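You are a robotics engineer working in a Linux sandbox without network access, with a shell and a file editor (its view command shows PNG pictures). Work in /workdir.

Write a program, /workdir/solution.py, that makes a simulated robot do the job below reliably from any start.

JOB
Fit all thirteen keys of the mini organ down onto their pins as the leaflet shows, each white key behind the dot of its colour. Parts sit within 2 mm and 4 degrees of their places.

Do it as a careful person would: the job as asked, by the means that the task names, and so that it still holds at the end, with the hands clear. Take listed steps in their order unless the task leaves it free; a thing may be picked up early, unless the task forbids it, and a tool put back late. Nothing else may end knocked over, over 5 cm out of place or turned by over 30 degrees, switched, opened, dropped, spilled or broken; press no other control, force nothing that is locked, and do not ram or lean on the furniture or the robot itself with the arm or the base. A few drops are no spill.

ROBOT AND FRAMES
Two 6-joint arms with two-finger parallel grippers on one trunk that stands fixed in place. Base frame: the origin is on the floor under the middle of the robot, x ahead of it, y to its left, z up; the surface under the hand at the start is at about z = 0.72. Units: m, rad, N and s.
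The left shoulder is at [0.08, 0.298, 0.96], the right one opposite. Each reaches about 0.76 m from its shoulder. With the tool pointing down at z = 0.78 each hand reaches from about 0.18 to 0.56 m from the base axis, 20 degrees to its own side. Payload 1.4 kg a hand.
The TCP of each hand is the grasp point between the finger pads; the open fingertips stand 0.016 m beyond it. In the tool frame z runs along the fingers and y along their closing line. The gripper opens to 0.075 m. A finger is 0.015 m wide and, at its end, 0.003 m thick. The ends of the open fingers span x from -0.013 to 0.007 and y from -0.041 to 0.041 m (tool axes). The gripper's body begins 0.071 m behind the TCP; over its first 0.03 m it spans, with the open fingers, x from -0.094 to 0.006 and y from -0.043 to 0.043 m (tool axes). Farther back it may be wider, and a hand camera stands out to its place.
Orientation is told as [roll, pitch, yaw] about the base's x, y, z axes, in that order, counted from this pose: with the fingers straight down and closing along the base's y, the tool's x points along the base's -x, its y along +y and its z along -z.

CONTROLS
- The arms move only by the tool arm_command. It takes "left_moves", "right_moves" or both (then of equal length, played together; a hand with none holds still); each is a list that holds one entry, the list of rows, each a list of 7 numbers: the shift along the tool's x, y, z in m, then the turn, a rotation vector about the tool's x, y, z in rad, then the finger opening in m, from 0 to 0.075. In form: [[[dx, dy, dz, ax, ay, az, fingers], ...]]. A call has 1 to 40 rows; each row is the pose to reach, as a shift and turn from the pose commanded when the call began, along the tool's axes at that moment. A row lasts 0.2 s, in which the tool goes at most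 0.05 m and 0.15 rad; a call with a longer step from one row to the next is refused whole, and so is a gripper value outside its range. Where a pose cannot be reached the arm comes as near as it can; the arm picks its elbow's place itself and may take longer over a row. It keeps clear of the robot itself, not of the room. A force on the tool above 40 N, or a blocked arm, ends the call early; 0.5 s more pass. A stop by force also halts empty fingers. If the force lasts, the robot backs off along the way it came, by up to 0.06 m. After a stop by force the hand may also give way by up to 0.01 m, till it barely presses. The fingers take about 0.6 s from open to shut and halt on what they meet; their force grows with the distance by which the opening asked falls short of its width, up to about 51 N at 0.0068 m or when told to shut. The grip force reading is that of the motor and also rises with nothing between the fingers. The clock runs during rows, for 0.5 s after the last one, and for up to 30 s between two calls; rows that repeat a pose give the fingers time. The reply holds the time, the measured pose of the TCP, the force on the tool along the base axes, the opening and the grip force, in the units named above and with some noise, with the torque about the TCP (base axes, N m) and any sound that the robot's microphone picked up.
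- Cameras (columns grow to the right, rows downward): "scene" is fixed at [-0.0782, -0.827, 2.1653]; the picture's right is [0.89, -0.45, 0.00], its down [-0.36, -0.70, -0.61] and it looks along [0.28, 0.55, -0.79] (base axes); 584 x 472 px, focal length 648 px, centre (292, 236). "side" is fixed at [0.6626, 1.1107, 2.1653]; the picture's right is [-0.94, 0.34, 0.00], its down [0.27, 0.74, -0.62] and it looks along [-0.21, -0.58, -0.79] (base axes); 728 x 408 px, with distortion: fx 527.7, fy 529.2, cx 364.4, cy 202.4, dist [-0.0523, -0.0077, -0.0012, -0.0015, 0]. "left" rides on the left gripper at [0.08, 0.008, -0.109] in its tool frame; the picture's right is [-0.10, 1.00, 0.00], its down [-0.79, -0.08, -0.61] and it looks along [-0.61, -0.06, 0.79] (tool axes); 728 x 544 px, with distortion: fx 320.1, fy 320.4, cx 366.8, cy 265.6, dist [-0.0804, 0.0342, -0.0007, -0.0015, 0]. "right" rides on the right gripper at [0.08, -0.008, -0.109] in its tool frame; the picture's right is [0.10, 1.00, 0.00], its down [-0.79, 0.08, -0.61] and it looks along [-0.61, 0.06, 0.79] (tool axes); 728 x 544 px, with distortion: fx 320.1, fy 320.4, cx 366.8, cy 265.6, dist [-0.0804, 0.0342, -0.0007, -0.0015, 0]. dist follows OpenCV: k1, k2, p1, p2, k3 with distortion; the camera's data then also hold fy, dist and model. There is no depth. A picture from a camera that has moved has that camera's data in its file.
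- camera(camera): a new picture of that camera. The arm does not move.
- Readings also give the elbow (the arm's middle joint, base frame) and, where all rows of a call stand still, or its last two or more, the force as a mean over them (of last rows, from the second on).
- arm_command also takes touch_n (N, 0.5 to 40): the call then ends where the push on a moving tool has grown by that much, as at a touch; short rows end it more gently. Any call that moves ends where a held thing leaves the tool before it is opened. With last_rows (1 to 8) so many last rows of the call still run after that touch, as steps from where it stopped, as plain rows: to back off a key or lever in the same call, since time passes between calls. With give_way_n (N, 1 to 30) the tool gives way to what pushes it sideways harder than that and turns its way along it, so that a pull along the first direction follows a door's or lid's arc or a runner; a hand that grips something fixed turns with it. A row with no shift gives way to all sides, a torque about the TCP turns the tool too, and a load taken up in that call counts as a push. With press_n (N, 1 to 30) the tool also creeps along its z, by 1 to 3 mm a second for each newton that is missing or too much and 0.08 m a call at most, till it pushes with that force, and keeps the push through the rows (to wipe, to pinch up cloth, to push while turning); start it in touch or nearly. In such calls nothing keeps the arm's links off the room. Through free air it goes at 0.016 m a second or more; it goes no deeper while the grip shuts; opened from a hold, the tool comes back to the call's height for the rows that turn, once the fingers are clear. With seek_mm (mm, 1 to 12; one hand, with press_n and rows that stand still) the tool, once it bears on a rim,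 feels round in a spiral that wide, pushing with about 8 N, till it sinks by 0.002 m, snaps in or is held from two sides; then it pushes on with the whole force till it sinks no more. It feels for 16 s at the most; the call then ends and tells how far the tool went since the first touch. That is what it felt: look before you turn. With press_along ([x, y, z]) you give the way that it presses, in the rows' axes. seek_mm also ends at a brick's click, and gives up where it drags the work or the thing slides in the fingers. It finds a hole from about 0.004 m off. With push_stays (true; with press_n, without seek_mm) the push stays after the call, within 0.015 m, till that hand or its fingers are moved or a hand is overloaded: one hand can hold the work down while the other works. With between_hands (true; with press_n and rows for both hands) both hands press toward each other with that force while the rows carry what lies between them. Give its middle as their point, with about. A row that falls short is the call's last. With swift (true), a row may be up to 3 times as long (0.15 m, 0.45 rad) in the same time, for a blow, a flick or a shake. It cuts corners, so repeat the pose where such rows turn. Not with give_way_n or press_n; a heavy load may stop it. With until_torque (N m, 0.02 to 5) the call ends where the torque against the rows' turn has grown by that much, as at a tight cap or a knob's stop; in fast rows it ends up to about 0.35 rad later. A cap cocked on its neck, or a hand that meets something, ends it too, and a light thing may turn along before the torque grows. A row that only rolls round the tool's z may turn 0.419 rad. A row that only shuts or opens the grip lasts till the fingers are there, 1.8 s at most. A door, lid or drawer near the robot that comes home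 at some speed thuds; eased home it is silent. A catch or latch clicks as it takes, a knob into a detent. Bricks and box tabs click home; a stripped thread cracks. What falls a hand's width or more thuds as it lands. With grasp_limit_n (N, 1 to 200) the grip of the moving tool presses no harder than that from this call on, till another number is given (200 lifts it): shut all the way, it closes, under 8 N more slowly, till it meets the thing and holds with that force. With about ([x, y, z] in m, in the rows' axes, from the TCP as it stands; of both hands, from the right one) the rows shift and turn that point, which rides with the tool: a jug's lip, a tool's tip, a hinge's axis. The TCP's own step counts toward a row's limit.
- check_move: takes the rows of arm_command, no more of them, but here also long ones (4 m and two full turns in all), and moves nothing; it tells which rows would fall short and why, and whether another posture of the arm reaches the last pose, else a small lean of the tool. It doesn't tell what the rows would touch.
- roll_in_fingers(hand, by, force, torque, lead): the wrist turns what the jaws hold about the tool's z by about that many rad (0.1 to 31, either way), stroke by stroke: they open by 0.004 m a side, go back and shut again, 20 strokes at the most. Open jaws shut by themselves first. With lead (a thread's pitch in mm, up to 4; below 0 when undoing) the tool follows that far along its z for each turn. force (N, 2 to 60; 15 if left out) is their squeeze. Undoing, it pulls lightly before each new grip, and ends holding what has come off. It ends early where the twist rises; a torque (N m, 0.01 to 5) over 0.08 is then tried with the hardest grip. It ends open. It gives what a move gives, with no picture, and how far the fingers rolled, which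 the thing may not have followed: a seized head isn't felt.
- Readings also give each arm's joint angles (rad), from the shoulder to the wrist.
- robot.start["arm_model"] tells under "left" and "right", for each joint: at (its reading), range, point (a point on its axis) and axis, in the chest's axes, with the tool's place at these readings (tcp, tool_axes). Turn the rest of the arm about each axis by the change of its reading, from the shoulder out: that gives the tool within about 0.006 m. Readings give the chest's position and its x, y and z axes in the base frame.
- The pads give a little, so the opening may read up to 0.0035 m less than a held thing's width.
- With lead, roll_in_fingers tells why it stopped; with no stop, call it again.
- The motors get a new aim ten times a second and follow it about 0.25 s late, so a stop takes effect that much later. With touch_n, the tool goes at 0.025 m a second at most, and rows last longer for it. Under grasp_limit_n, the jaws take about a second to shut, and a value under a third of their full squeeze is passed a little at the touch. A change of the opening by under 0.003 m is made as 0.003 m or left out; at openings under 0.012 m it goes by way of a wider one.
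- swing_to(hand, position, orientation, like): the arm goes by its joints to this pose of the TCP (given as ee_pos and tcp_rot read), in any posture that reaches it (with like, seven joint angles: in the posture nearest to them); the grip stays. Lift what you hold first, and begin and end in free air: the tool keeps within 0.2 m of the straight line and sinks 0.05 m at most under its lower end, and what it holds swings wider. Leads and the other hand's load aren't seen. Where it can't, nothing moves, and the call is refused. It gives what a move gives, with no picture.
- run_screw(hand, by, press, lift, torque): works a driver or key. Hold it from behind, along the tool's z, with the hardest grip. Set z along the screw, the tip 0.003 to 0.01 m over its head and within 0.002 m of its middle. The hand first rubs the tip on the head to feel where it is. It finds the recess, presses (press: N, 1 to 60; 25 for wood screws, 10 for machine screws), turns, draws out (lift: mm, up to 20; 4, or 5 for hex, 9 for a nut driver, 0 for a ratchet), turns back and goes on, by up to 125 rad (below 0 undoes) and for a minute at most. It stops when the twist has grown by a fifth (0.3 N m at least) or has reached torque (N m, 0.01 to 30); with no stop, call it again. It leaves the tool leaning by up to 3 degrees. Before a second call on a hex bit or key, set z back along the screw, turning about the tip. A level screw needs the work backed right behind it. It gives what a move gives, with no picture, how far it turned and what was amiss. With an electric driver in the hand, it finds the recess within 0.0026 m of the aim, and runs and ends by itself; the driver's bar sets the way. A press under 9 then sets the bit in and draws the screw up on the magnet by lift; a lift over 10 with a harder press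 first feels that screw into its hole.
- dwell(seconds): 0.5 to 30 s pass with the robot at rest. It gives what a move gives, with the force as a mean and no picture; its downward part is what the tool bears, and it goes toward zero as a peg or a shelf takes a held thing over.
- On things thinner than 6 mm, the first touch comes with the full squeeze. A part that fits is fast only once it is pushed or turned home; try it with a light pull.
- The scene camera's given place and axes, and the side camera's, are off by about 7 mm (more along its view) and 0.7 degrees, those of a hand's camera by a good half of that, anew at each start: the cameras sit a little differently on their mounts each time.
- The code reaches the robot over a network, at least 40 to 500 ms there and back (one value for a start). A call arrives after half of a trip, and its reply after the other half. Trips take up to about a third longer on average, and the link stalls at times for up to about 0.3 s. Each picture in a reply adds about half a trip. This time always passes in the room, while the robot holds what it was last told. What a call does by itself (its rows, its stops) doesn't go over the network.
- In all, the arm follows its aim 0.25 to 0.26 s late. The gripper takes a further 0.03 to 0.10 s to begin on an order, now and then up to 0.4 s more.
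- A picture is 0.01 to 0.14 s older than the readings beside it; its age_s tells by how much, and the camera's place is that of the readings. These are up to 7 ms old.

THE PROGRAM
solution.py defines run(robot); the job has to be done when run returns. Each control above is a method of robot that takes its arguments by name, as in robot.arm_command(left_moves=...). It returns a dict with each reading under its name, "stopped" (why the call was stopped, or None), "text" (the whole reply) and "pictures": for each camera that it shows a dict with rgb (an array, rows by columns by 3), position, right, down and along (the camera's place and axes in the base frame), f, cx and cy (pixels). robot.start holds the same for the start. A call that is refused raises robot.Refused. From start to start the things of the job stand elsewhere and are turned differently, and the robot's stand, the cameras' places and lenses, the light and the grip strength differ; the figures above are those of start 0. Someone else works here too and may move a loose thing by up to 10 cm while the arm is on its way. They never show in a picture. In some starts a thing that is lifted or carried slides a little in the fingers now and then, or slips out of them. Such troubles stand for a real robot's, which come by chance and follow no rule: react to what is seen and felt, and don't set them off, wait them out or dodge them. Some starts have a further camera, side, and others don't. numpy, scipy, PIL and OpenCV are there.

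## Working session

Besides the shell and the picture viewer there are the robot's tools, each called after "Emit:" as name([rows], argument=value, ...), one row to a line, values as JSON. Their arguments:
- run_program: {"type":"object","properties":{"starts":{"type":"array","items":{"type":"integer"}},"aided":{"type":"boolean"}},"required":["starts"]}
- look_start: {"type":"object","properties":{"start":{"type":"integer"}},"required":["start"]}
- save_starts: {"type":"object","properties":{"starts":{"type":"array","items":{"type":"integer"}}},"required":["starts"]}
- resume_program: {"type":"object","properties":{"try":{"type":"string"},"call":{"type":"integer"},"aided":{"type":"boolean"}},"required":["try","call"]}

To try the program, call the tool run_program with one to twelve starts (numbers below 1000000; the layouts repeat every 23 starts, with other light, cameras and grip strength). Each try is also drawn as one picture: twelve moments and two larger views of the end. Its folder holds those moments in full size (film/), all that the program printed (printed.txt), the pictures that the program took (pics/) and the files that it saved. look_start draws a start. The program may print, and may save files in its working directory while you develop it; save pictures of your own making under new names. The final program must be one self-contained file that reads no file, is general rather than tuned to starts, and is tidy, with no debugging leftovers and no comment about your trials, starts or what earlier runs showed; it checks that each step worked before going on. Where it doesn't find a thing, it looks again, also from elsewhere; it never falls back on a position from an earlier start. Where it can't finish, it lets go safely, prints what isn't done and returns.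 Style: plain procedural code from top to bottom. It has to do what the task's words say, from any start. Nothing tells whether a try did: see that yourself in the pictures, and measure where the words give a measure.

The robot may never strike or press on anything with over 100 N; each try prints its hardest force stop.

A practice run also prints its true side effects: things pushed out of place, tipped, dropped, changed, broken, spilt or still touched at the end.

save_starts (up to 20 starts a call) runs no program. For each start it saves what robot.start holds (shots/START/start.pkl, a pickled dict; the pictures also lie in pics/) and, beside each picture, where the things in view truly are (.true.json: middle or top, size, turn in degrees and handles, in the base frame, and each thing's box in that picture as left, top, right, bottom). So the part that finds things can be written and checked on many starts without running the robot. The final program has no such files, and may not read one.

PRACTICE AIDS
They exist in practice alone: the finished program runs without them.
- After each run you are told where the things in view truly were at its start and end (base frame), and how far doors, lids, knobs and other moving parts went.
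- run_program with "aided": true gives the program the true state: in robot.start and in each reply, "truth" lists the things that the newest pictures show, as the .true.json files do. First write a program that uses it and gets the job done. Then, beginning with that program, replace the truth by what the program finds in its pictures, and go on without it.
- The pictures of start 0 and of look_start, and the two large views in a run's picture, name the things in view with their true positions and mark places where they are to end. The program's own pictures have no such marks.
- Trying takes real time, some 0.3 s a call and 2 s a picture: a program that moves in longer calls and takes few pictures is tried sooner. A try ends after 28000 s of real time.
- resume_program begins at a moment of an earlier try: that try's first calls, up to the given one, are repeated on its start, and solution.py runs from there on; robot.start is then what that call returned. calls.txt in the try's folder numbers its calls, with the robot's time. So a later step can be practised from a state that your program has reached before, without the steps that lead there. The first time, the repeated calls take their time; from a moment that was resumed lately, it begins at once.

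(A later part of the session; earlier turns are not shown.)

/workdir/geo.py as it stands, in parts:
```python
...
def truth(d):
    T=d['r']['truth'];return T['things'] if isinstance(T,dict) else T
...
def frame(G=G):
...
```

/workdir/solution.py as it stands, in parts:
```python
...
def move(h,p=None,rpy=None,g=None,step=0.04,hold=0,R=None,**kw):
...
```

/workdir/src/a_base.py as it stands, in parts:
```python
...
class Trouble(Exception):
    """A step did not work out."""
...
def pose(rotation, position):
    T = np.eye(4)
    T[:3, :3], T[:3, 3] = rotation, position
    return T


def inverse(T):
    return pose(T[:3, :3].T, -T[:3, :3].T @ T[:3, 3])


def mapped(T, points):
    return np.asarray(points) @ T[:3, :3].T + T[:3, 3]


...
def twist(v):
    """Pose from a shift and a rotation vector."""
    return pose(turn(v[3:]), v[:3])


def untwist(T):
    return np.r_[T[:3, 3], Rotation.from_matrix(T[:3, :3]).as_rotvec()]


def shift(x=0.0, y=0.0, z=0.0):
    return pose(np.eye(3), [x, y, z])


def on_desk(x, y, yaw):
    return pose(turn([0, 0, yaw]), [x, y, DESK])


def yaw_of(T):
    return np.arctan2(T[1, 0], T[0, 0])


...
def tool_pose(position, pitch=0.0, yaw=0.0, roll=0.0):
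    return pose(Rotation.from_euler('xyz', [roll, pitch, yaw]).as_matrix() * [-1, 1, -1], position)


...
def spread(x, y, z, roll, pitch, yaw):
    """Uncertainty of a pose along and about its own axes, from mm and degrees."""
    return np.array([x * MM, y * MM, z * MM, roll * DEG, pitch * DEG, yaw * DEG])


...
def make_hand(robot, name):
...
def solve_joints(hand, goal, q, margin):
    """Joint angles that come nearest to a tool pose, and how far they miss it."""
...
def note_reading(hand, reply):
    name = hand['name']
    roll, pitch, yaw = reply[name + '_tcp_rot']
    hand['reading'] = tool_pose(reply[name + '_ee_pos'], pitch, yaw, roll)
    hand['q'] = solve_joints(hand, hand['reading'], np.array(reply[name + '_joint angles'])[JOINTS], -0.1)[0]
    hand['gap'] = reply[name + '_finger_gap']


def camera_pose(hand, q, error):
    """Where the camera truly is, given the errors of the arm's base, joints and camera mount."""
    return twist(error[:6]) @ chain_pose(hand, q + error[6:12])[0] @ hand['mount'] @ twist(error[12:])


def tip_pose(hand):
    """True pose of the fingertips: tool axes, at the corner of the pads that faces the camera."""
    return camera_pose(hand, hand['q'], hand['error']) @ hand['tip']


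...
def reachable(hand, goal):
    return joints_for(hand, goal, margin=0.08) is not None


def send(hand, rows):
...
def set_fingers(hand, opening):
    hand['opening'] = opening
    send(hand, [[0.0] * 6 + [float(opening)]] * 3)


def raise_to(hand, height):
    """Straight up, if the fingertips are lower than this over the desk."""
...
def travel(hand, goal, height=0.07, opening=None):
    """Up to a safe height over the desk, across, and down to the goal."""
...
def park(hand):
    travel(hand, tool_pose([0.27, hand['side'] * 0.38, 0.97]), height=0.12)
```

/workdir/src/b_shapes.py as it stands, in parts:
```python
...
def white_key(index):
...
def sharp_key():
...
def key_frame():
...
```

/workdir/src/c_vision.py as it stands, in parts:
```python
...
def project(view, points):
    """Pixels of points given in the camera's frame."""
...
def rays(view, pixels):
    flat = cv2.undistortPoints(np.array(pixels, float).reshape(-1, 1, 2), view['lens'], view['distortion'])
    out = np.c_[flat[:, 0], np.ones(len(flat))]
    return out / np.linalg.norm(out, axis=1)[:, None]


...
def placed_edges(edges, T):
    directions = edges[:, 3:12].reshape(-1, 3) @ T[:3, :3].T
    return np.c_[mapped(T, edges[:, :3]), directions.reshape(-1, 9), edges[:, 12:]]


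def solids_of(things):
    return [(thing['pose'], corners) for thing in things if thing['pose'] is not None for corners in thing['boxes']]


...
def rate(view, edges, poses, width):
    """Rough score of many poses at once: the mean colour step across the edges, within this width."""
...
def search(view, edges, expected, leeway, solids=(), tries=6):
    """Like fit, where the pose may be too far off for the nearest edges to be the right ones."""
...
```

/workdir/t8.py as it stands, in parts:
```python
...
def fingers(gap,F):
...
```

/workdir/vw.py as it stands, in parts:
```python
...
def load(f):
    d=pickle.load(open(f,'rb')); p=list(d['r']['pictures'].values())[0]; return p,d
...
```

```bash
cd /workdir && cat > src/d_calib.py <<'E'


# ---------------------------------------------------------------- calibration

ERROR_SIZE = np.r_[spread(30, 30, 5, 0.3, 0.3, 4), np.full(6, 2.5 * DEG), spread(5, 5, 5, 0.6, 0.6, 0.6)]
# Distance, pitch, yaw and roll of the looks at the frame, for the left hand.
CALIBRATION_LOOKS = [(0.20, 0.0, 0.0, 0.0), (0.11, 0.2, 0.0, 0.0), (0.12, -0.1, -0.8, 0.0), (0.22, -0.1, -0.5, -0.5),
                     (0.12, -0.2, 0.6, -0.3), (0.12, -0.55, 0.0, 0.0), (0.18, -0.5, 0.3, -0.6), (0.09, 0.0, 0.0, 0.0)]


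def viewpoint(hand, target, distance, pitch=0.0, yaw=0.0, roll=0.0):
    """A pose from which the fingers point at a place, leaning as much more as the reach calls for."""
    for lean in np.arange(pitch, -1.0, -0.1):
        goal = tool_pose(target, lean, yaw, roll) @ shift(z=-distance)
        if reachable(hand, goal):
            return goal
    return None


def fingertip_pixel(darker, guess):
    """End of the finger that points upward near a pixel."""
    u, v = int(guess[0]) - 40, int(guess[1]) - 40
    patch = darker[v:v + 100, u:u + 80]
    count, labels, stats, _ = cv2.connectedComponentsWithStats((patch > 0.45).astype(np.uint8))
    if count < 2:
        return None
    finger = 1 + stats[1:, cv2.CC_STAT_AREA].argmax()
    row = v + stats[finger, cv2.CC_STAT_TOP]
    column = u + int(np.nonzero(labels[row - v] == finger)[0].mean())
    end = darker[row - 3:row + 6, column - 9:column + 10]
    end = np.where(end > 0.15, end, 0)
    return column + end[3:7].sum(0) @ np.arange(-9, 10) / end[3:7].sum(), row + 5.5 - end.max(1).sum() / end.max()


def find_fingertips(hand):
    """Place the fingertips in the camera's frame, by what opening them hides of a bright background."""
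    nominal = hand['tip']
    for pitch, yaw in ((-1.1, 0.0), (-1.1, -0.4), (-1.1, 0.4), (-0.7, 0.0), (-1.4, 0.0)):
        travel(hand, tool_pose([0.42, hand['side'] * 0.25, 1.15], pitch, yaw), opening=0.0)
        set_fingers(hand, 0.0)
        shut = look(hand)['image'].mean(2)
        set_fingers(hand, 0.075)
        view = look(hand)
        darker = np.clip(1 - view['image'].mean(2) / np.maximum(shut, 1), 0, 1)
        half = nominal[:3, 1] * (hand['gap'] / 2 + 1.65 * MM)
        pixels = [fingertip_pixel(darker, project(view, nominal[:3, 3] + s * half)) for s in (1, -1)]
        if None in pixels:
            continue
        across = [np.eye(3) - np.outer(ray, ray) for ray in rays(view, pixels)]
        middle, miss = np.linalg.lstsq(np.vstack(across), np.r_[-across[0] @ half, across[1] @ half], rcond=None)[:2]
        if miss.sum() < (1.2 * MM) ** 2 and np.linalg.norm(middle - nominal[:3, 3]) < 16 * MM:
            hand['tip'] = pose(nominal[:3, :3], middle) @ shift(z=1.3 * MM)
            return
    raise Trouble(f'the {hand["name"]} camera does not show its fingertips')


def desk_poses(xs, ys, yaws):
    x, y, yaw = (a.ravel() for a in np.meshgrid(xs, ys, yaws, indexing='ij'))
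    poses = np.tile(np.eye(4), (len(x), 1, 1))
    poses[:, 0, 0] = poses[:, 1, 1] = np.cos(yaw)
    poses[:, 1, 0], poses[:, 0, 1] = np.sin(yaw), -np.sin(yaw)
    poses[:, 0, 3], poses[:, 1, 3], poses[:, 2, 3] = x, y, DESK
    return poses


def peaks(poses, scores, apart, count):
    """The best poses that lie at least so far apart."""
    chosen, scores = [], scores.copy()
    while len(chosen) < count and scores.max(initial=0) > 0:
        chosen.append(poses[scores.argmax()])
        scores[np.linalg.norm(poses[:, :3, 3] - chosen[-1][:3, 3], axis=1) < apart] = 0
    return chosen


def levelled(T):
    return on_desk(T[0, 3], T[1, 3], yaw_of(T))


def is_frame(result):
    return result['support'] > 0.6 and result['count'] > 140


def discover_frame(hand, frame):
    """Look over the desk until the frame shows; gives the view and the fit."""
    for x, y, pitch in ((0.36, 0.12, -0.2), (0.42, 0.0, -0.4), (0.28, 0.05, 0.0), (0.40, 0.28, -0.2)):
        travel(hand, tool_pose([x, hand['side'] * y, 0.95], pitch), opening=0.0)
        view = look(hand)
        poses = desk_poses(np.arange(0.3, 0.75, 0.006), np.arange(-0.3, 0.35, 0.012), np.arange(-32, 33, 8) * DEG)
        starts = peaks(poses, rate(view, frame['edges'][::4], poses, 6 * MM), 0.03, 6)
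        fits = [search(view, frame['edges'], T, spread(12, 18, 10, 3, 3, 3), tries=10) for T in starts]
        best = max(fits, key=lambda result: result['count'] * result['support'], default=None)
        if best and is_frame(best):
            return view, best
    raise Trouble(f'the {hand["name"]} camera does not find the key frame')


def note_sight(hand, frame, sights, view, result):
    """Add one sight of the frame and work out the arm's errors anew from all of them."""
    noise = np.linalg.inv(result['firmness'] + np.eye(6)) + np.diag(spread(0.6, 0.6, 0.6, 0.15, 0.15, 0.15) ** 2)
    sights.append((view['q'], inverse(result['pose']) @ view['pose'], np.linalg.cholesky(np.linalg.inv(noise)).T))

    def misfit(scaled):
        rows = [weight @ untwist(seen @ inverse(camera_pose(hand, q, scaled * ERROR_SIZE)) @ frame['pose'])
                for q, seen, weight in sights]
        return np.r_[np.ravel(rows), scaled]

    hand['error'] = least_squares(misfit, hand['error'] / ERROR_SIZE, loss='soft_l1', f_scale=2).x * ERROR_SIZE


def calibrate(hand, frame):
    """Look at the frame from several sides to learn how the arm's readings differ from the truth."""
    find_fingertips(hand)
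    view, result = discover_frame(hand, frame)
    first = frame['pose'] is None
    if first:
        frame['pose'] = levelled(result['pose'])
    sights = []
    note_sight(hand, frame, sights, view, result)
    for distance, pitch, yaw, roll in CALIBRATION_LOOKS:
        target = mapped(frame['pose'], [-0.03, 0, 0.02])
        goal = viewpoint(hand, target, distance, pitch, yaw * hand['side'], roll * hand['side'])
        if goal is None:
            continue
        travel(hand, goal, height=0.1)
        view = look(hand)
        result = search(view, frame['edges'], frame['pose'], spread(8, 8, 6, 2, 2, 2), tries=12)
        if is_frame(result):
            note_sight(hand, frame, sights, view, result)
    if len(sights) < 4:
        raise Trouble(f'the {hand["name"]} camera saw too little of the key frame')
    if first:
        centred = levelled(inverse(twist(hand['error'][:6])) @ frame['pose'])
        hand['error'][:6] = untwist(centred @ inverse(frame['pose']) @ twist(hand['error'][:6]))
        frame['pose'] = centred
    park(hand)
E
cat > devhook.py <<'E'


# ======== development hooks
import pickle,sys,time,traceback,glob,json
np.set_printoptions(precision=2,suppress=True,linewidth=200)
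LOG=open('log.txt','w',buffering=1);DEV=dict(n=0,t0=time.time(),truth=None,clock=0)
def log(*a): print('[%d]'%DEV['n'],*a,file=LOG)
def mmdeg(T): return untwist(T)/[MM,MM,MM,DEG,DEG,DEG]
def tpose(t): return on_desk(t['centre'][0],t['centre'][1],np.radians(t['yaw']+90))
def all_truth(s):
    th={}
    for f in glob.glob(f'/workdir/shots/{s%23}/pics/000_*.true.json'):
        for t in json.load(open(f))['things']:
            if 'size' in t: th[(t['name'],tuple(t['centre']))]=t
    return list(th.values())
def layout():
    import os;return int(os.environ.get('START',0))
_look=look
def look(hand):
    DEV['n']+=1;v=_look(hand)
    pickle.dump(dict(view={k:a for k,a in v.items() if k not in('image','clear')},hand={k:a for k,a in hand.items() if k not in('robot',)},
        things=[{k:a for k,a in t.items() if k not in('edges',)} for t in DEV.get('things',[])],rgb=cv2.imencode('.png',DEV['rgb'])[1],truth=DEV['truth']),open('v%03d.pkl'%DEV['n'],'wb'))
    return v
class Spy:
    def __init__(s,r): s.r=r;s.start=r.start;s.Refused=r.Refused;DEV['calls']=0
    def camera(s,camera):
        o=s.r.camera(camera=camera);DEV['rgb']=o['pictures'][camera]['rgb'];DEV['truth']=o.get('truth');DEV['calls']+=1;return o
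    def __getattr__(s,k):
        def f(**kw):
            o=getattr(s.r,k)(**kw);DEV['last']=o;DEV['calls']+=1
            if 'sound' in o or 'hear' in o['text'] or 'click' in o['text'] or 'thud' in o['text']: log('TEXT',[l for l in o['text'].split('\n') if 'sound' in l or 'hear' in l or 'click' in l or 'thud' in l])
            if o.get('stopped'): log('STOP',o['stopped'])
            return o
        return f
E
cat > e1.py <<'E'
def run(robot):
    robot=Spy(robot)
    import os;log(os.getcwd())
    hands=[make_hand(robot,n) for n in ('left','right')];frame=key_frame();DEV['things']=[frame]
    _ns=globals()['note_sight']
    def ns(hand,frame,sights,view,result):
        log(hand['name'],'%.2f %d'%(result['support'],result['count']),mmdeg(inverse(frame['pose'])@result['pose']));_ns(hand,frame,sights,view,result)
    globals()['note_sight']=ns
    for h in hands: park(h)
    for h in hands:
        calibrate(h,frame);log(h['name'],'err',h['error']/np.r_[[MM]*3,[DEG]*9,[MM]*3,[DEG]*3],'tip',mmdeg(h['mount']@h['tip'])[:3],'frame',frame['pose'][:3,3]*1e3,yaw_of(frame['pose'])/DEG,time.time()-DEV['t0'])
    pickle.dump(([{k:a for k,a in h.items() if k!='robot'} for h in hands],frame['pose']),open('state.pkl','wb'))
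    for h in hands:
        s=h['side'];fx,fy=frame['pose'][:2,3]
        for x,y,d,p in ((-.15,.24,.2,.1),(0.02,.24,.2,0),(-.19,.06,.15,.1),(-.19,.14,.15,.1)):
            g=viewpoint(h,[fx+x,fy+s*y,DESK],d,p)
            if g is not None: travel(h,g,opening=0.0);look(h)
        park(h)
    log('calls',DEV['calls'],time.time()-DEV['t0'])
E
cat > mk.sh <<'E'
#!/bin/bash
cd /workdir; cat src/[a-z]_*.py devhook.py "$@" > solution.py
E
chmod +x mk.sh; ./mk.sh e1.py
```

```text
(no output)
```

Emit:
run_program(starts=[1,6])

```text
start 1: the program ran to its end; ended at 128 s after 69 calls; force stops 0; side effects: none; picture: runs/010_start1/film.png
truly, at the start (base frame, m): red-dot key middle [0.305, 0.306, 0.73], turned -87.0 degrees; orange-dot key middle [0.504, -0.108, 0.73], turned -92.0 degrees; yellow-dot key middle [0.483, 0.213, 0.73], turned -102.0 degrees; green-dot key middle [0.287, -0.226, 0.73], turned -101.0 degrees; blue-dot key middle [0.34, -0.137, 0.73], turned -87.0 degrees; purple-dot key middle [0.511, 0.306, 0.73], turned -59.0 degrees; pink-dot key middle [0.482, -0.213, 0.73], turned -107.0 degrees; black-dot key middle [0.316, 0.219, 0.73], turned -107.0 degrees; sharp key middle [0.264, 0.136, 0.736], turned -89.0 degrees; sharp key middle [0.287, 0.105, 0.736], turned -90.0 degrees; sharp key middle [0.278, 0.054, 0.736], turned -83.0 degrees; sharp key middle [0.289, 0.011, 0.736], turned -92.0 degrees; sharp key middle [0.313, -0.068, 0.736], turned 36.0 degrees; key frame middle [0.472, 0.05, 0.736], turned -90.0 degrees; leaflet middle [0.704, -0.013, 0.853], turned -92.0 degrees; album tin middle [0.298, 0.455, 0.728], turned -6.0 degrees
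truly, at the end (base frame, m): red-dot key middle [0.305, 0.306, 0.73], turned -87.0 degrees; orange-dot key middle [0.504, -0.108, 0.73], turned -92.0 degrees; yellow-dot key middle [0.483, 0.213, 0.73], turned -102.0 degrees; green-dot key middle [0.287, -0.226, 0.73], turned -101.0 degrees; blue-dot key middle [0.34, -0.137, 0.73], turned -87.0 degrees; purple-dot key middle [0.511, 0.306, 0.73], turned -59.0 degrees; pink-dot key middle [0.482, -0.213, 0.73], turned -107.0 degrees; black-dot key middle [0.316, 0.219, 0.73], turned -107.0 degrees; sharp key middle [0.264, 0.136, 0.736], turned -89.0 degrees; sharp key middle [0.287, 0.105, 0.736], turned -90.0 degrees; sharp key middle [0.278, 0.054, 0.736], turned -83.0 degrees; sharp key middle [0.289, 0.011, 0.736], turned -92.0 degrees; sharp key middle [0.313, -0.068, 0.736], turned 36.0 degrees; album tin middle [0.298, 0.455, 0.728], turned -6.0 degrees; badge box middle [0.413, 0.455, 0.728], turned 7.0 degrees; brown mailer right inner wall middle [0.373, 0.581, 0.721], turned to 0.0 degrees (shut 90.0, open 0.0)
truly, parts that move: brown mailer right inner wall turns from 90 (shut) to 0 (open) degrees: 0 at the start, 0 to 0 on the way, 0 at the end

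start 6: the program ran to its end; ended at 116 s after 71 calls; force stops 0; side effects: none; picture: runs/010_start6/film.png
truly, at the start (base frame, m): red-dot key middle [0.541, 0.256, 0.73], turned -95.0 degrees; orange-dot key middle [0.635, -0.281, 0.73], turned -81.0 degrees; yellow-dot key middle [0.628, 0.103, 0.73], turned -83.0 degrees; green-dot key middle [0.48, -0.326, 0.73], turned -90.0 degrees; blue-dot key middle [0.473, -0.231, 0.73], turned -89.0 degrees; purple-dot key middle [0.648, 0.195, 0.73], turned -88.0 degrees; pink-dot key middle [0.649, -0.342, 0.73], turned -97.0 degrees; black-dot key middle [0.463, 0.107, 0.73], turned -99.0 degrees; sharp key middle [0.416, 0.031, 0.736], turned -89.0 degrees; sharp key middle [0.414, -0.016, 0.736], turned -91.0 degrees; sharp key middle [0.435, -0.063, 0.736], turned -82.0 degrees; sharp key middle [0.443, -0.107, 0.736], turned -97.0 degrees; sharp key middle [0.418, -0.149, 0.736], turned -85.0 degrees; album tin middle [0.448, 0.355, 0.728], turned -6.0 degrees; key frame middle [0.622, -0.05, 0.736], turned -90.0 degrees; badge box middle [0.563, 0.355, 0.728], turned 7.0 degrees
truly, at the end (base frame, m): red-dot key middle [0.541, 0.256, 0.73], turned -95.0 degrees; orange-dot key middle [0.635, -0.281, 0.73], turned -81.0 degrees; yellow-dot key middle [0.628, 0.103, 0.73], turned -83.0 degrees; green-dot key middle [0.48, -0.326, 0.73], turned -90.0 degrees; blue-dot key middle [0.473, -0.231, 0.73], turned -89.0 degrees; purple-dot key middle [0.648, 0.195, 0.73], turned -88.0 degrees; pink-dot key middle [0.649, -0.342, 0.73], turned -97.0 degrees; black-dot key middle [0.463, 0.107, 0.73], turned -99.0 degrees; sharp key middle [0.416, 0.031, 0.736], turned -89.0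 degrees; sharp key middle [0.414, -0.016, 0.736], turned -91.0 degrees; sharp key middle [0.435, -0.063, 0.736], turned -82.0 degrees; sharp key middle [0.443, -0.107, 0.736], turned -97.0 degrees; sharp key middle [0.418, -0.149, 0.736], turned -85.0 degrees; album tin middle [0.448, 0.355, 0.728], turned -6.0 degrees; brown mailer right front ear middle [0.426, 0.572, 0.721], turned to -0.0 degrees (shut 90.0, open 0.0); brown mailer right inner wall middle [0.523, 0.481, 0.721], turned to 0.0 degrees (shut 90.0, open 0.0)
truly, parts that move: brown mailer right front ear turns from 90 (shut) to 0 (open) degrees: -0 at the start, -0 to -0 on the way, -0 at the end; brown mailer right inner wall turns from 90 (shut) to 0 (open) degrees: 0 at the start, 0 to 0 on the way, 0 at the end
```

```bash
cd /workdir && cat runs/010_start*/log.txt
```

```text
[0] /workdir/runs/010_start1
[3] left 0.81 267 [ 0.    0.   -9.15  0.96  2.96 -0.02]
[4] left 0.81 285 [-2.73 -2.74  2.43  0.17  0.04 -0.14]
[5] left 0.78 273 [ 0.16  1.34 -0.98 -0.38  0.14  0.19]
[6] left 0.75 235 [-3.22 -1.09  0.65 -0.23  0.2  -0.24]
[7] left 0.69 220 [-1.77  1.63 -2.57  0.09  0.22 -0.13]
[8] left 0.79 266 [ 2.31 -3.39 -0.56 -0.22  0.3   0.04]
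[9] left 0.77 274 [ 1.05 -0.19  1.   -0.14 -0.06  0.23]
[10] left 0.77 253 [ 1.22  0.91  0.13 -0.19  0.06  0.04]
[11] left 0.73 255 [-0.33 -0.26 -0.08  0.04  0.06 -0.11]
[11] left err [ 4.08  7.16  0.72  0.57 -0.33 -0.   -0.47  0.14  0.54 -3.81 -0.34 -2.86  1.4  -1.35 -1.82 -0.17 -0.05  0.09] tip [ 5.16 -1.56 17.28] frame [485.85  50.05 720.  ] 0.35467050383859244 33.671347856521606
[14] right 0.85 282 [-18.56  -6.12  -2.11   1.6    2.64  -3.36]
[15] right 0.84 296 [-4.01  2.19  1.27  0.81  0.01  0.15]
[16] right 0.82 287 [ 0.33 -0.65  0.13  0.33 -0.03 -0.06]
[17] right 0.81 241 [ 4.73  1.62  0.39  0.68 -0.09 -0.17]
[18] right 0.78 243 [ 0.05  0.73 -0.12  0.14  0.14 -0.15]
[19] right 0.82 268 [ 1.51  2.52  0.4   0.2  -0.07  0.18]
[20] right 0.84 296 [-0.25  1.64  1.34 -0.01 -0.17  0.1 ]
[21] right 0.79 260 [ 1.03 -1.6   0.8  -0.02  0.19 -0.27]
[22] right 0.79 278 [-0.66  0.7  -0.19 -0.03 -0.11  0.17]
[22] right err [  9.51 -10.33   0.26  -0.55  -0.38   1.07   0.14   0.52  -0.02  -1.65   2.22  -2.25   4.09   3.28   0.89  -0.08   0.41  -0.  ] tip [ 7.84 -5.97 17.6 ] frame [485.85  50.05 720.  ] 0.35467050383859244 65.71866726875305
[30] calls 69 81.708163022995
[0] /workdir/runs/010_start6
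[3] left 0.65 171 [ 0.    0.   12.28 -2.04 -0.36 -0.01]
[4] left 0.83 293 [-2.96 -4.22 -1.6  -0.78  0.18  0.19]
[5] left 0.78 276 [ 1.11  2.65 -0.35 -0.2  -0.14  0.22]
[6] left 0.82 253 [ 2.89  0.81 -0.13 -0.78  0.64 -0.08]
[7] left 0.68 225 [ 1.36  1.01  0.26 -0.17 -0.06 -0.2 ]
[8] left 0.81 265 [-0.75 -1.59  0.09 -0.18  0.17 -0.17]
[9] left 0.84 298 [-0.72 -0.98 -0.09  0.26 -0.07  0.11]
[10] left 0.75 247 [ 2.35  0.71  1.73 -0.2  -0.05 -0.03]
[11] left 0.79 278 [-0.9  -1.12  0.04 -0.03 -0.17 -0.09]
[11] left err [ 1.9   5.47  1.36  0.44 -0.15 -0.   -0.16  0.5   0.39  1.13  1.57 -0.45 -1.83  1.08  5.41 -0.45 -0.36 -0.16] tip [ 9.58  3.51 12.05] frame [619.92 -45.34 720.  ] 0.6852433667143757 32.26069450378418
[14] right 0.78 187 [ 1.14 13.81  7.84  1.14 -0.85  0.43]
[15] right 0.86 304 [ 4.08 -5.09 -0.46  0.31 -0.03  0.6 ]
[16] right 0.86 305 [ 0.44 -2.49 -0.27 -0.01 -0.07 -0.23]
[17] right 0.80 248 [ 1.02 -1.02  0.39  0.43  0.21 -0.02]
[18] right 0.77 250 [-0.44 -2.14 -2.02 -0.19  0.2   0.16]
[19] right 0.84 279 [-0.26  0.56 -0.71 -0.09  0.16  0.12]
[20] right 0.83 294 [ 0.87  0.96  1.41 -0.03 -0.22 -0.06]
[21] right 0.83 274 [ 1.84 -1.08  0.84  0.06  0.06 -0.11]
[22] right 0.83 294 [-0.59  1.01  0.02 -0.13 -0.15  0.02]
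[22] right err [ 2.79 -6.94  2.85 -0.08 -0.1   0.89  0.29  0.36  0.35  1.19  1.41  1.76  0.4  -0.23  2.47  0.04  0.08  0.17] tip [ 6.33 -0.98 14.97] frame [619.92 -45.34 720.  ] 0.6852433667143757 62.07222247123718
[30] calls 71 77.2931399345398
```

```bash
cd /workdir
cat >> devhook.py <<'E'
def restore(robot,d):
    hs,fp=pickle.load(open(d+'/state.pkl','rb'))
    for h in hs: h['robot']=robot;note_reading(h,robot.start)
    frame=key_frame();frame['pose']=fp;s=int(d.split('start')[1])
    th=all_truth(s);ft=[t for t in th if t['name']=='key frame'];X=fp@inverse(tpose(ft[0]) if ft else on_desk(.572,.05,0))
    keys=[white_key(i) for i in range(8)]
    for k in keys: k['pose']=X@tpose([t for t in th if t['name']==k['name']][0])
    for t in sorted([t for t in th if t['name']=='sharp key'],key=lambda t:-t['centre'][1]):
        k=sharp_key();k['pose']=X@tpose(t);keys.append(k)
    DEV['things']=[frame]+keys
    return hs,frame,keys
def rd(h):
    L=DEV['last'];n=h['name'];return 'F %s gap %.1f'%(L[n+'_contact_force'],h['gap']*1e3)
E
cat > src/f_work.py <<'E'


# ---------------------------------------------------------------- handling keys

PAD_WIDTH = 14 * MM
CARRY_HEIGHT = 0.09


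def grip_for(key, pitch, backwards=False):
    """Pose of the fingertips, in the key's frame, that holds it by the top of its sides."""
    x, depth = (-4 * MM, 8 * MM) if key['sharp'] else (-11 * MM, 5.5 * MM)
    return tool_pose([x + PAD_WIDTH * backwards, key['middle'], key['height'] - depth], pitch, np.pi * backwards)


def others(things, key):
    return [thing for thing in things if thing is not key]


def is_key(result):
    return result['support'] > 0.55 and result['count'] > 30


def settle(hand, goal, tolerance, step=3 * MM, tries=5):
    """Repeat a move until the readings show that the arm is there."""
    for _ in range(tries):
        move(hand, goal, step)
        if np.all(np.abs(tip_pose(hand)[:3, 3] - goal[:3, 3]) < tolerance):
            return True
    return False


def resight(hand, key, things, leeway):
    result = search(look(hand), key['edges'], key['pose'], leeway, solids_of(others(things, key)))
    log('resight', key['name'], '%.2f %d' % (result['support'], result['count']), mmdeg(inverse(key['pose']) @ result['pose']))
    if not is_key(result):
        raise Trouble(f'the {key["name"]} is not where it was')
    key['pose'] = result['pose']


def watch_held(hand, key, view):
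    """Measure how the key sits in the fingers."""
    expected = view['pose'] @ hand['tip'] @ inverse(hand['grip'])
    result = search(view, key['edges'], expected, spread(2, 0.7, 1.5, 0.7, 2, 0.7), tries=2)
    log('held', '%.2f %d' % (result['support'], result['count']), mmdeg(inverse(expected) @ result['pose']))
    key['pose'] = result['pose']
    hand['grip'] = inverse(result['pose']) @ view['pose'] @ hand['tip']
    return result


def watch_frame(view, frame, things, leeway):
    seated = [key for key in others(things, frame) if key['seated']]
    edges = np.vstack([frame['edges']] + [placed_edges(key['edges'], key['seat']) for key in seated])
    result = search(view, edges, frame['pose'], leeway, solids_of(others(things, frame)), tries=2)
    log('frame', '%.2f %d' % (result['support'], result['count']), mmdeg(inverse(frame['pose']) @ result['pose']))
    frame['pose'] = result['pose']
    for key in seated:
        key['pose'] = frame['pose'] @ key['seat']
    return result


def pick(hand, key, grip, things):
    opening = key['width'] + (10 * MM if key['sharp'] else 16 * MM)
    depth = key['height'] - grip[2, 3]
    travel(hand, shift(z=0.055) @ key['pose'] @ grip, opening=opening)
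    resight(hand, key, things, spread(5, 5, 2, 0.4, 0.4, 4))
    move(hand, shift(z=depth + 10 * MM) @ key['pose'] @ grip, step=0.01)
    resight(hand, key, things, spread(2, 2, 1, 0.2, 0.2, 1.5))
    settle(hand, shift(z=depth + 3 * MM) @ key['pose'] @ grip, [2 * MM, 1.2 * MM, 2 * MM])
    settle(hand, key['pose'] @ grip, [2 * MM, 1.5 * MM, 0.7 * MM])
    log('at grip', mmdeg(inverse(key['pose']) @ tip_pose(hand) @ inverse(grip)))
    set_fingers(hand, 0.0)
    log('shut', rd(hand))
    hand['key'], hand['grip'] = key, grip
    watch_held(hand, key, look(hand))
    raise_to(hand, CARRY_HEIGHT)
E
cat > e2.py <<'E'
def run(robot):
    robot=Spy(robot);hands,frame,keys=restore(robot,'/workdir/runs/010_start1');things=[frame]+keys
    h=hands[0];key=keys[0]
    pick(h,key,grip_for(key,-0.1),things)
    def goal(z,dx=0,dy=0): return frame['pose']@shift(dx*MM,dy*MM,z*MM)@key['seat']@h['grip']
    def where(): return mmdeg(inverse(frame['pose']@key['seat'])@tip_pose(h)@inverse(h['grip']))
    def see():
        v=look(h);watch_held(h,key,v);watch_frame(v,frame,things,spread(2,2,2,.3,.3,.3));log('   key at',where(),rd(h))
    travel(h,goal(40),height=CARRY_HEIGHT);see()
    move(h,goal(24,0,-1),step=.004);see()
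    for dx,dy in ((0,0),(1,0),(-1,0),(0,-1),(2,0),(-2,0),(0,-2),(3,0)):
        log('=== offset',dx,dy)
        settle(h,goal(18,dx,dy),[.4*MM,.4*MM,1*MM],tries=8);log('  settled',where());see()
        for z in (16,14,12,10):
            move(h,goal(z,dx,dy),step=.001);log('  ',z,where(),rd(h))
        see()
        for i in range(2): move(h,goal(22,dx,dy),step=.002)
    log('calls',DEV['calls'],time.time()-DEV['t0'])
E
./mk.sh e2.py
```

```text
(no output)
```

Emit:
resume_program(try="runs/010_start1", call=69)

```text
start 1: the program ran to its end; ended at 322 s after 129 calls; force stops 0; side effects: ok c is still touched; picture: runs/011_start1/film.png
truly, at the start (base frame, m): red-dot key middle [0.305, 0.306, 0.73], turned -87.0 degrees; orange-dot key middle [0.504, -0.108, 0.73], turned -92.0 degrees; yellow-dot key middle [0.483, 0.213, 0.73], turned -102.0 degrees; green-dot key middle [0.287, -0.226, 0.73], turned -101.0 degrees; blue-dot key middle [0.34, -0.137, 0.73], turned -87.0 degrees; purple-dot key middle [0.511, 0.306, 0.73], turned -59.0 degrees; pink-dot key middle [0.482, -0.213, 0.73], turned -107.0 degrees; black-dot key middle [0.316, 0.219, 0.73], turned -107.0 degrees; sharp key middle [0.264, 0.136, 0.736], turned -89.0 degrees; sharp key middle [0.287, 0.105, 0.736], turned -90.0 degrees; sharp key middle [0.278, 0.054, 0.736], turned -83.0 degrees; sharp key middle [0.289, 0.011, 0.736], turned -92.0 degrees; sharp key middle [0.313, -0.068, 0.736], turned 36.0 degrees; key frame middle [0.472, 0.05, 0.736], turned -90.0 degrees; leaflet middle [0.704, -0.013, 0.853], turned -92.0 degrees; album tin middle [0.298, 0.455, 0.728], turned -6.0 degrees
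truly, at the end (base frame, m): red-dot key middle [0.459, 0.13, 0.762], turned -90.0 degrees; orange-dot key middle [0.504, -0.108, 0.73], turned -92.0 degrees; yellow-dot key middle [0.483, 0.213, 0.73], turned -102.0 degrees; green-dot key middle [0.287, -0.226, 0.73], turned -101.0 degrees; blue-dot key middle [0.34, -0.137, 0.73], turned -87.0 degrees; purple-dot key middle [0.511, 0.306, 0.73], turned -59.0 degrees; pink-dot key middle [0.482, -0.213, 0.73], turned -107.0 degrees; black-dot key middle [0.316, 0.219, 0.73], turned -107.0 degrees; sharp key middle [0.264, 0.136, 0.736], turned -89.0 degrees; sharp key middle [0.287, 0.105, 0.736], turned -90.0 degrees; sharp key middle [0.278, 0.054, 0.736], turned -83.0 degrees; sharp key middle [0.289, 0.011, 0.736], turned -92.0 degrees; sharp key middle [0.313, -0.068, 0.736], turned 36.0 degrees; key frame middle [0.472, 0.05, 0.736], turned -90.0 degrees; trackball ball middle [0.683, 0.262, 0.744], turned 3.0 degrees; odds dish middle [0.683, 0.262, 0.729], turned 14.0 degrees
truly, parts that move: brown mailer right inner wall turns from 90 (shut) to 0 (open) degrees: 0 at the start, 0 to 0 on the way, 0 at the end
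```

```bash
cd /workdir && cat runs/011_start*/log.txt
```

```text
[1] resight red-dot key 0.96 107 [-3.48  3.18  1.36 -0.09  0.31 -0.12]
[2] resight red-dot key 0.94 74 [-0.63  0.05  0.26 -0.    0.   -0.04]
[2] at grip [ 0.42  0.4  -0.26  0.06  0.14 -0.12]
[2] shut F [0.3, 0.1, -0.2] gap 11.6
[3] held 0.93 55 [-0.19  0.05  0.25 -0.08 -0.02  0.11]
[4] held 0.83 49 [-0.53  0.25  1.36 -0.16  0.15 -0.11]
[4] frame 0.74 216 [ 0.49  2.62 -0.31 -0.07 -0.12  0.13]
[4]    key at [ 2.09 -3.03 43.73 -0.09  0.18  0.1 ] F [-1.6, 0.4, -0.5] gap 11.6
[5] held 0.83 48 [-0.03  0.08  0.73 -0.05 -0.26  0.03]
[5] frame 0.76 193 [-0.79 -0.01 -0.1   0.05  0.03  0.04]
[5]    key at [ 2.42 -1.26 25.76 -0.23 -0.29  0.05] F [-0.7, -0.2, 0.5] gap 11.6
[5] === offset 0 0
[5]   settled [ 0.31 -0.31 17.23 -0.03 -0.09  0.03]
[6] held 0.90 53 [ 0.8  -0.18 -0.81  0.1  -1.7   0.06]
[6] frame 0.74 184 [-0.4  -0.85 -0.54 -0.03  0.03 -0.09]
[6]    key at [ 1.35 -0.02 16.8   0.06 -1.78  0.22] F [0.3, 0.0, 3.7] gap 11.6
[6]    16 [ 1.52  0.33 18.08  0.28 -0.95  0.31] F [1.6, -0.9, 2.7] gap 11.6
[6]    14 [ 1.22  1.29 17.47  0.16 -0.22 -0.06] F [-0.7, 0.2, 4.6] gap 11.6
[6]    12 [ 1.16  0.94 16.66  0.04 -0.11 -0.01] F [-1.3, 0.6, 6.6] gap 11.6
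[6]    10 [ 0.41 -0.24 16.35  0.14  0.12 -0.12] F [-2.9, 0.1, 9.3] gap 11.6
[7] held 0.98 58 [ 0.53 -0.08 -0.37  0.   -1.47 -0.07]
[7] frame 0.76 190 [-0.84 -1.   -0.18 -0.08  0.12 -0.09]
[7]    key at [ 1.66  0.18 16.36  0.15 -1.5  -0.15] F [-2.9, 0.1, 9.3] gap 11.6
[7] === offset 1 0
[7]   settled [ 0.83 -0.3  17.09 -0.25  0.11 -0.02]
[8] held 0.95 56 [ 0.21 -0.01 -0.22 -0.01 -0.78 -0.07]
[8] frame 0.76 191 [-0.56 -0.04  0.76 -0.06  0.08 -0.02]
[8]    key at [ 1.37 -0.61 16.25 -0.22 -0.81 -0.05] F [1.0, -0.5, 3.3] gap 11.6
[8]    16 [ 0.66 -0.41 16.35 -0.22 -0.29 -0.01] F [-0.5, 1.5, 1.7] gap 11.6
[8]    14 [ 1.3  -0.3  16.93 -0.01  0.01  0.05] F [-1.0, 0.6, 4.1] gap 11.6
[8]    12 [ 1.6  -0.5  16.62 -0.01  0.01  0.05] F [-0.6, 1.0, 5.1] gap 11.6
[8]    10 [ 1.   -0.55 15.74 -0.11  0.   -0.07] F [-0.8, 0.0, 8.3] gap 11.6
[9] held 0.95 56 [ 0.52  0.03  0.27 -0.05 -1.31  0.05]
[9] frame 0.74 175 [-0.1  -0.08 -0.88 -0.01  0.03 -0.04]
[9]    key at [ 1.42 -0.72 16.5  -0.15 -1.32  0.04] F [-0.8, 0.0, 8.3] gap 11.6
[9] === offset -1 0
[9]   settled [-2.69  0.48 15.38 -0.    0.27  0.02]
[10] held 0.98 58 [ 0.6  -0.09 -0.26 -0.03 -1.49 -0.02]
[10] frame 0.73 175 [-0.19 -0.32  1.17  0.08 -0.04 -0.01]
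[10]    key at [-2.1   0.06 13.79 -0.17 -1.13 -0.  ] F [1.7, -0.2, -0.7] gap 11.6
[10]    16 [-2.23  0.72 20.5   0.19 -0.25 -0.01] F [-1.3, 0.0, -0.1] gap 11.6
[10]    14 [-0.85 -1.77 15.77 -0.3   0.36  0.05] F [0.9, 0.8, 0.7] gap 11.6
[10]    12 [-0.29 -2.29 16.2  -0.28 -0.1  -0.01] F [5.1, -1.2, 1.6] gap 11.6
[10]    10 [-0.14 -0.68 15.36 -0.39 -0.17  0.17] F [1.8, -1.0, 5.8] gap 11.6
[11] held 0.90 53 [-0.2   0.09  0.5  -0.1   0.35  0.02]
[11] frame 0.73 177 [ 1.21  1.01 -0.85  0.03 -0.13  0.13]
[11]    key at [-1.88 -3.05 16.8  -0.58  0.28 -0.07] F [1.8, -1.0, 5.8] gap 11.6
[11] === offset 0 -1
[11]   settled [ 0.07 -1.37 19.79  0.18  0.01 -0.12]
[12] held 0.86 51 [-0.06  0.    0.27 -0.06 -0.07 -0.02]
[12] frame 0.72 172 [-0.4  -0.56  0.4  -0.05  0.08 -0.1 ]
[12]    key at [ 1.27 -1.25 19.89  0.06 -0.25 -0.03] F [-4.0, 2.5, -0.2] gap 11.6
[12]    16 [ 1.91 -1.44 19.05 -0.21 -0.45  0.08] F [1.2, -0.5, 0.7] gap 11.6
[12]    14 [ 1.81 -1.85 18.85 -0.22 -0.45  0.08] F [0.2, 0.7, 2.8] gap 11.6
[12]    12 [ 1.84 -1.64 17.97 -0.21 -0.51 -0.03] F [0.6, -0.4, 5.0] gap 11.6
[12]    10 [ 1.82 -1.79 17.45 -0.09 -0.5  -0.15] F [-1.1, 0.4, 6.3] gap 11.6
[13] held 0.88 52 [ 0.15 -0.01 -0.13  0.02 -0.26 -0.05]
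[13] frame 0.72 172 [-0.24 -0.19 -0.33  0.02 -0.01 -0.01]
[13]    key at [ 1.86 -1.94 17.52 -0.11 -0.78 -0.21] F [-1.1, 0.4, 6.3] gap 11.6
[13] === offset 2 0
[13]   settled [ 1.78 -0.18 18.53  0.02  0.23  0.09]
[14] held 0.86 51 [ 0.18  0.02 -0.06 -0.03 -0.56  0.06]
[14] frame 0.73 176 [ 0.13  1.57  0.11 -0.    0.15  0.2 ]
[14]    key at [ 2.09 -2.   18.29 -0.03 -0.5  -0.04] F [-0.8, 0.1, 3.6] gap 11.6
[14]    16 [ 2.61 -1.39 18.17 -0.05 -0.6   0.01] F [-0.7, 0.0, 4.7] gap 11.6
[14]    14 [ 2.6  -1.03 17.51 -0.4  -0.23 -0.1 ] F [-1.1, 0.7, 5.8] gap 11.6
[14]    12 [ 2.53 -1.12 17.19 -0.19  0.07 -0.11] F [-0.5, -0.3, 7.5] gap 11.6
[14]    10 [ 2.09 -0.36 16.6  -0.28 -0.22 -0.22] F [-0.2, 0.7, 10.3] gap 11.6
[15] held 0.86 51 [ 0.51 -0.02  0.   -0.02 -1.41 -0.08]
[15] frame 0.72 175 [ 0.75  0.54 -0.93  0.07 -0.08  0.09]
[15]    key at [ 1.9  -1.41 17.22 -0.42 -1.53 -0.37] F [-0.2, 0.7, 10.3] gap 11.6
[15] === offset -2 0
[15]   settled [-1.82  0.97 20.81  0.16  0.08 -0.03]
[16] held 0.88 52 [ 0.66 -0.14 -0.06 -0.   -2.34 -0.13]
[16] frame 0.72 177 [-0.49 -0.32  1.13  0.    0.05 -0.1 ]
[16]    key at [-0.94  0.97 19.81  0.11 -2.28 -0.06] F [-1.3, 0.9, 0.2] gap 11.6
[16]    16 [-0.48  1.39 15.74  0.47 -0.8   0.06] F [-1.6, 0.4, -0.1] gap 11.6
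[16]    14 [-1.82 -0.04 14.41  0.19  0.1   0.01] F [-1.0, 1.1, 0.6] gap 11.6
[16]    12 [-1.41 -0.41 12.07  0.04 -0.08 -0.2 ] F [-1.8, 0.8, 0.6] gap 11.6
[16]    10 [-0.92  0.79 10.84 -0.06 -0.2  -0.07] F [2.8, -1.9, -0.1] gap 11.6
[17] held 0.94 50 [-0.03 -0.06 -0.58  0.03  0.35  0.03]
[17] frame 0.73 175 [-0.13  0.    0.49 -0.03  0.08  0.05]
[17]    key at [-1.01  0.28  9.33 -0.    0.1  -0.12] F [2.8, -1.9, -0.1] gap 11.6
[17] === offset 0 -2
[17]   settled [-0.27 -1.95 18.23 -0.02 -0.15  0.14]
[18] held 0.93 55 [-0.02  0.11  0.3  -0.13  0.1   0.1 ]
[18] frame 0.74 183 [-0.63 -1.51 -0.23  0.05 -0.03 -0.19]
[18]    key at [ 0.14 -0.92 19.13 -0.27  0.05  0.38] F [-0.8, 0.4, 0.6] gap 11.6
[18]    16 [ 0.45 -0.89 15.75  0.06  0.4   0.34] F [-0.9, 1.2, 0.4] gap 11.6
[18]    14 [-1.31  0.01 13.01  0.65  0.26  0.01] F [-3.0, 1.1, -0.5] gap 11.6
[18]    12 [-0.91 -0.39 12.6   0.64  0.26  0.01] F [-2.2, 1.7, -0.8] gap 11.6
[18]    10 [-0.38 -0.28  7.3   0.34 -0.28 -0.07] F [2.5, -0.6, -0.7] gap 11.6
[19] held 0.97 57 [ 0.22 -0.15 -0.33  0.02 -0.37 -0.02]
[19] frame 0.73 173 [ 0.08 -0.94  0.56 -0.2  -0.09 -0.03]
[19]    key at [-0.72 -0.06  6.78  0.55 -0.47 -0.03] F [2.5, -0.6, -0.7] gap 11.6
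[19] === offset 3 0
[19]   settled [ 3.24 -0.35 18.15 -0.08 -0.09 -0.01]
[20] held 0.92 54 [-0.19  0.14  0.44 -0.13  0.27  0.06]
[20] frame 0.75 187 [ 1.24  3.48 -0.92  0.28  0.02  0.27]
[20]    key at [ 2.25 -3.63 19.43 -0.55  0.08 -0.26] F [-2.5, 0.4, 2.4] gap 11.6
[20]    16 [ 2.2  -2.53 18.59 -0.48 -0.07 -0.27] F [-2.5, 0.7, 2.7] gap 11.6
[20]    14 [ 3.9  -1.44 18.06 -0.35 -0.35 -0.22] F [-5.5, 1.0, 4.4] gap 11.6
[20]    12 [ 4.08 -1.39 17.5  -0.31 -0.12  0.  ] F [-0.6, -1.9, 5.6] gap 11.6
[20]    10 [ 3.98 -1.39 17.1  -0.31 -0.12  0.  ] F [-1.2, -0.4, 8.0] gap 11.6
[21] held 0.89 47 [-0.09  0.03 -0.61 -0.02  0.01 -0.1 ]
[21] frame 0.75 182 [ 0.85  0.26 -0.72  0.08 -0.14  0.03]
[21]    key at [ 3.03 -1.82 17.28 -0.41 -0.02 -0.14] F [-1.2, -0.4, 8.0] gap 11.6
[21] calls 129 199.86542582511902
```

```bash
cd /workdir && cat > e3.py <<'E'
def run(robot):
    robot=Spy(robot);hands,frame,keys=restore(robot,'/workdir/runs/010_start1');things=[frame]+keys
    h=hands[0];F0=frame['pose']
    g0=F0@tool_pose([-0.03,0.0,0.06],-0.1)
    travel(h,g0,opening=0.0)
    rec=[]
    def see(tag):
        v=look(h);r=search(v,frame['edges'],F0,spread(3,3,3,.5,.5,.5),tries=1)
        Tc=F0@inverse(r['pose'])@v['pose']
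        e=h['error'];q,_=solve_joints(h,inverse(twist(e[:6]))@Tc@inverse(h['mount']@twist(e[12:])),h['q'],-.1)
        log('%-6s'%tag,'read',(tip_pose(h)[:3,3]-g0[:3,3])*1e3,'true',((Tc@h['tip'])[:3,3]-g0[:3,3])*1e3,'link-motor mrad',np.round((q-e[6:12]-h['q'])*1e3,1))
    def rel(d,w=(0,0,0)):
        R=h['reading'][:3,:3].T;send(h,[[*map(float,R@np.array(d)*MM),*map(float,R@np.array(w)*DEG),0.0]])
    see('0')
    for s in (1,-1,1):
        for i in range(7): rel([0,1.5*s,0]);see('y%+d'%s)
    for s in (1,-1):
        for i in range(4): rel([2*s,0,0]);see('x%+d'%s)
    for s in (1,-1):
        for i in range(3): rel([0,0,3*s]);see('z%+d'%s)
    for s in (1,-1):
        for i in range(2): rel([0,0,0],[0,0,1.5*s]);see('w%+d'%s)
    for i in range(2): robot.dwell(seconds=3);see('wait')
E
./mk.sh e3.py
```

```text
(no output)
```

Emit:
resume_program(try="runs/010_start1", call=69)

```text
start 1: the program ran to its end; ended at 221 s after 85 calls; force stops 0; side effects: none; picture: runs/012_start1/film.png
truly, at the start (base frame, m): red-dot key middle [0.305, 0.306, 0.73], turned -87.0 degrees; orange-dot key middle [0.504, -0.108, 0.73], turned -92.0 degrees; yellow-dot key middle [0.483, 0.213, 0.73], turned -102.0 degrees; green-dot key middle [0.287, -0.226, 0.73], turned -101.0 degrees; blue-dot key middle [0.34, -0.137, 0.73], turned -87.0 degrees; purple-dot key middle [0.511, 0.306, 0.73], turned -59.0 degrees; pink-dot key middle [0.482, -0.213, 0.73], turned -107.0 degrees; black-dot key middle [0.316, 0.219, 0.73], turned -107.0 degrees; sharp key middle [0.264, 0.136, 0.736], turned -89.0 degrees; sharp key middle [0.287, 0.105, 0.736], turned -90.0 degrees; sharp key middle [0.278, 0.054, 0.736], turned -83.0 degrees; sharp key middle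 [0.289, 0.011, 0.736], turned -92.0 degrees; sharp key middle [0.313, -0.068, 0.736], turned 36.0 degrees; key frame middle [0.472, 0.05, 0.736], turned -90.0 degrees; leaflet middle [0.704, -0.013, 0.853], turned -92.0 degrees; album tin middle [0.298, 0.455, 0.728], turned -6.0 degrees
truly, at the end (base frame, m): red-dot key middle [0.305, 0.306, 0.73], turned -87.0 degrees; orange-dot key middle [0.504, -0.108, 0.73], turned -92.0 degrees; yellow-dot key middle [0.483, 0.213, 0.73], turned -102.0 degrees; green-dot key middle [0.287, -0.226, 0.73], turned -101.0 degrees; blue-dot key middle [0.34, -0.137, 0.73], turned -87.0 degrees; purple-dot key middle [0.511, 0.306, 0.73], turned -59.0 degrees; pink-dot key middle [0.482, -0.213, 0.73], turned -107.0 degrees; black-dot key middle [0.316, 0.219, 0.73], turned -107.0 degrees; sharp key middle [0.264, 0.136, 0.736], turned -89.0 degrees; sharp key middle [0.287, 0.105, 0.736], turned -90.0 degrees; sharp key middle [0.278, 0.054, 0.736], turned -83.0 degrees; sharp key middle [0.289, 0.011, 0.736], turned -92.0 degrees; sharp key middle [0.313, -0.068, 0.736], turned 36.0 degrees; key frame middle [0.472, 0.05, 0.736], turned -90.0 degrees; leaflet middle [0.704, -0.013, 0.853], turned -92.0 degrees; trackball ball middle [0.683, 0.262, 0.744], turned 3.0 degrees
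truly, parts that move: brown mailer right inner wall turns from 90 (shut) to 0 (open) degrees: 0 at the start, 0 to 0 on the way, 0 at the end
```

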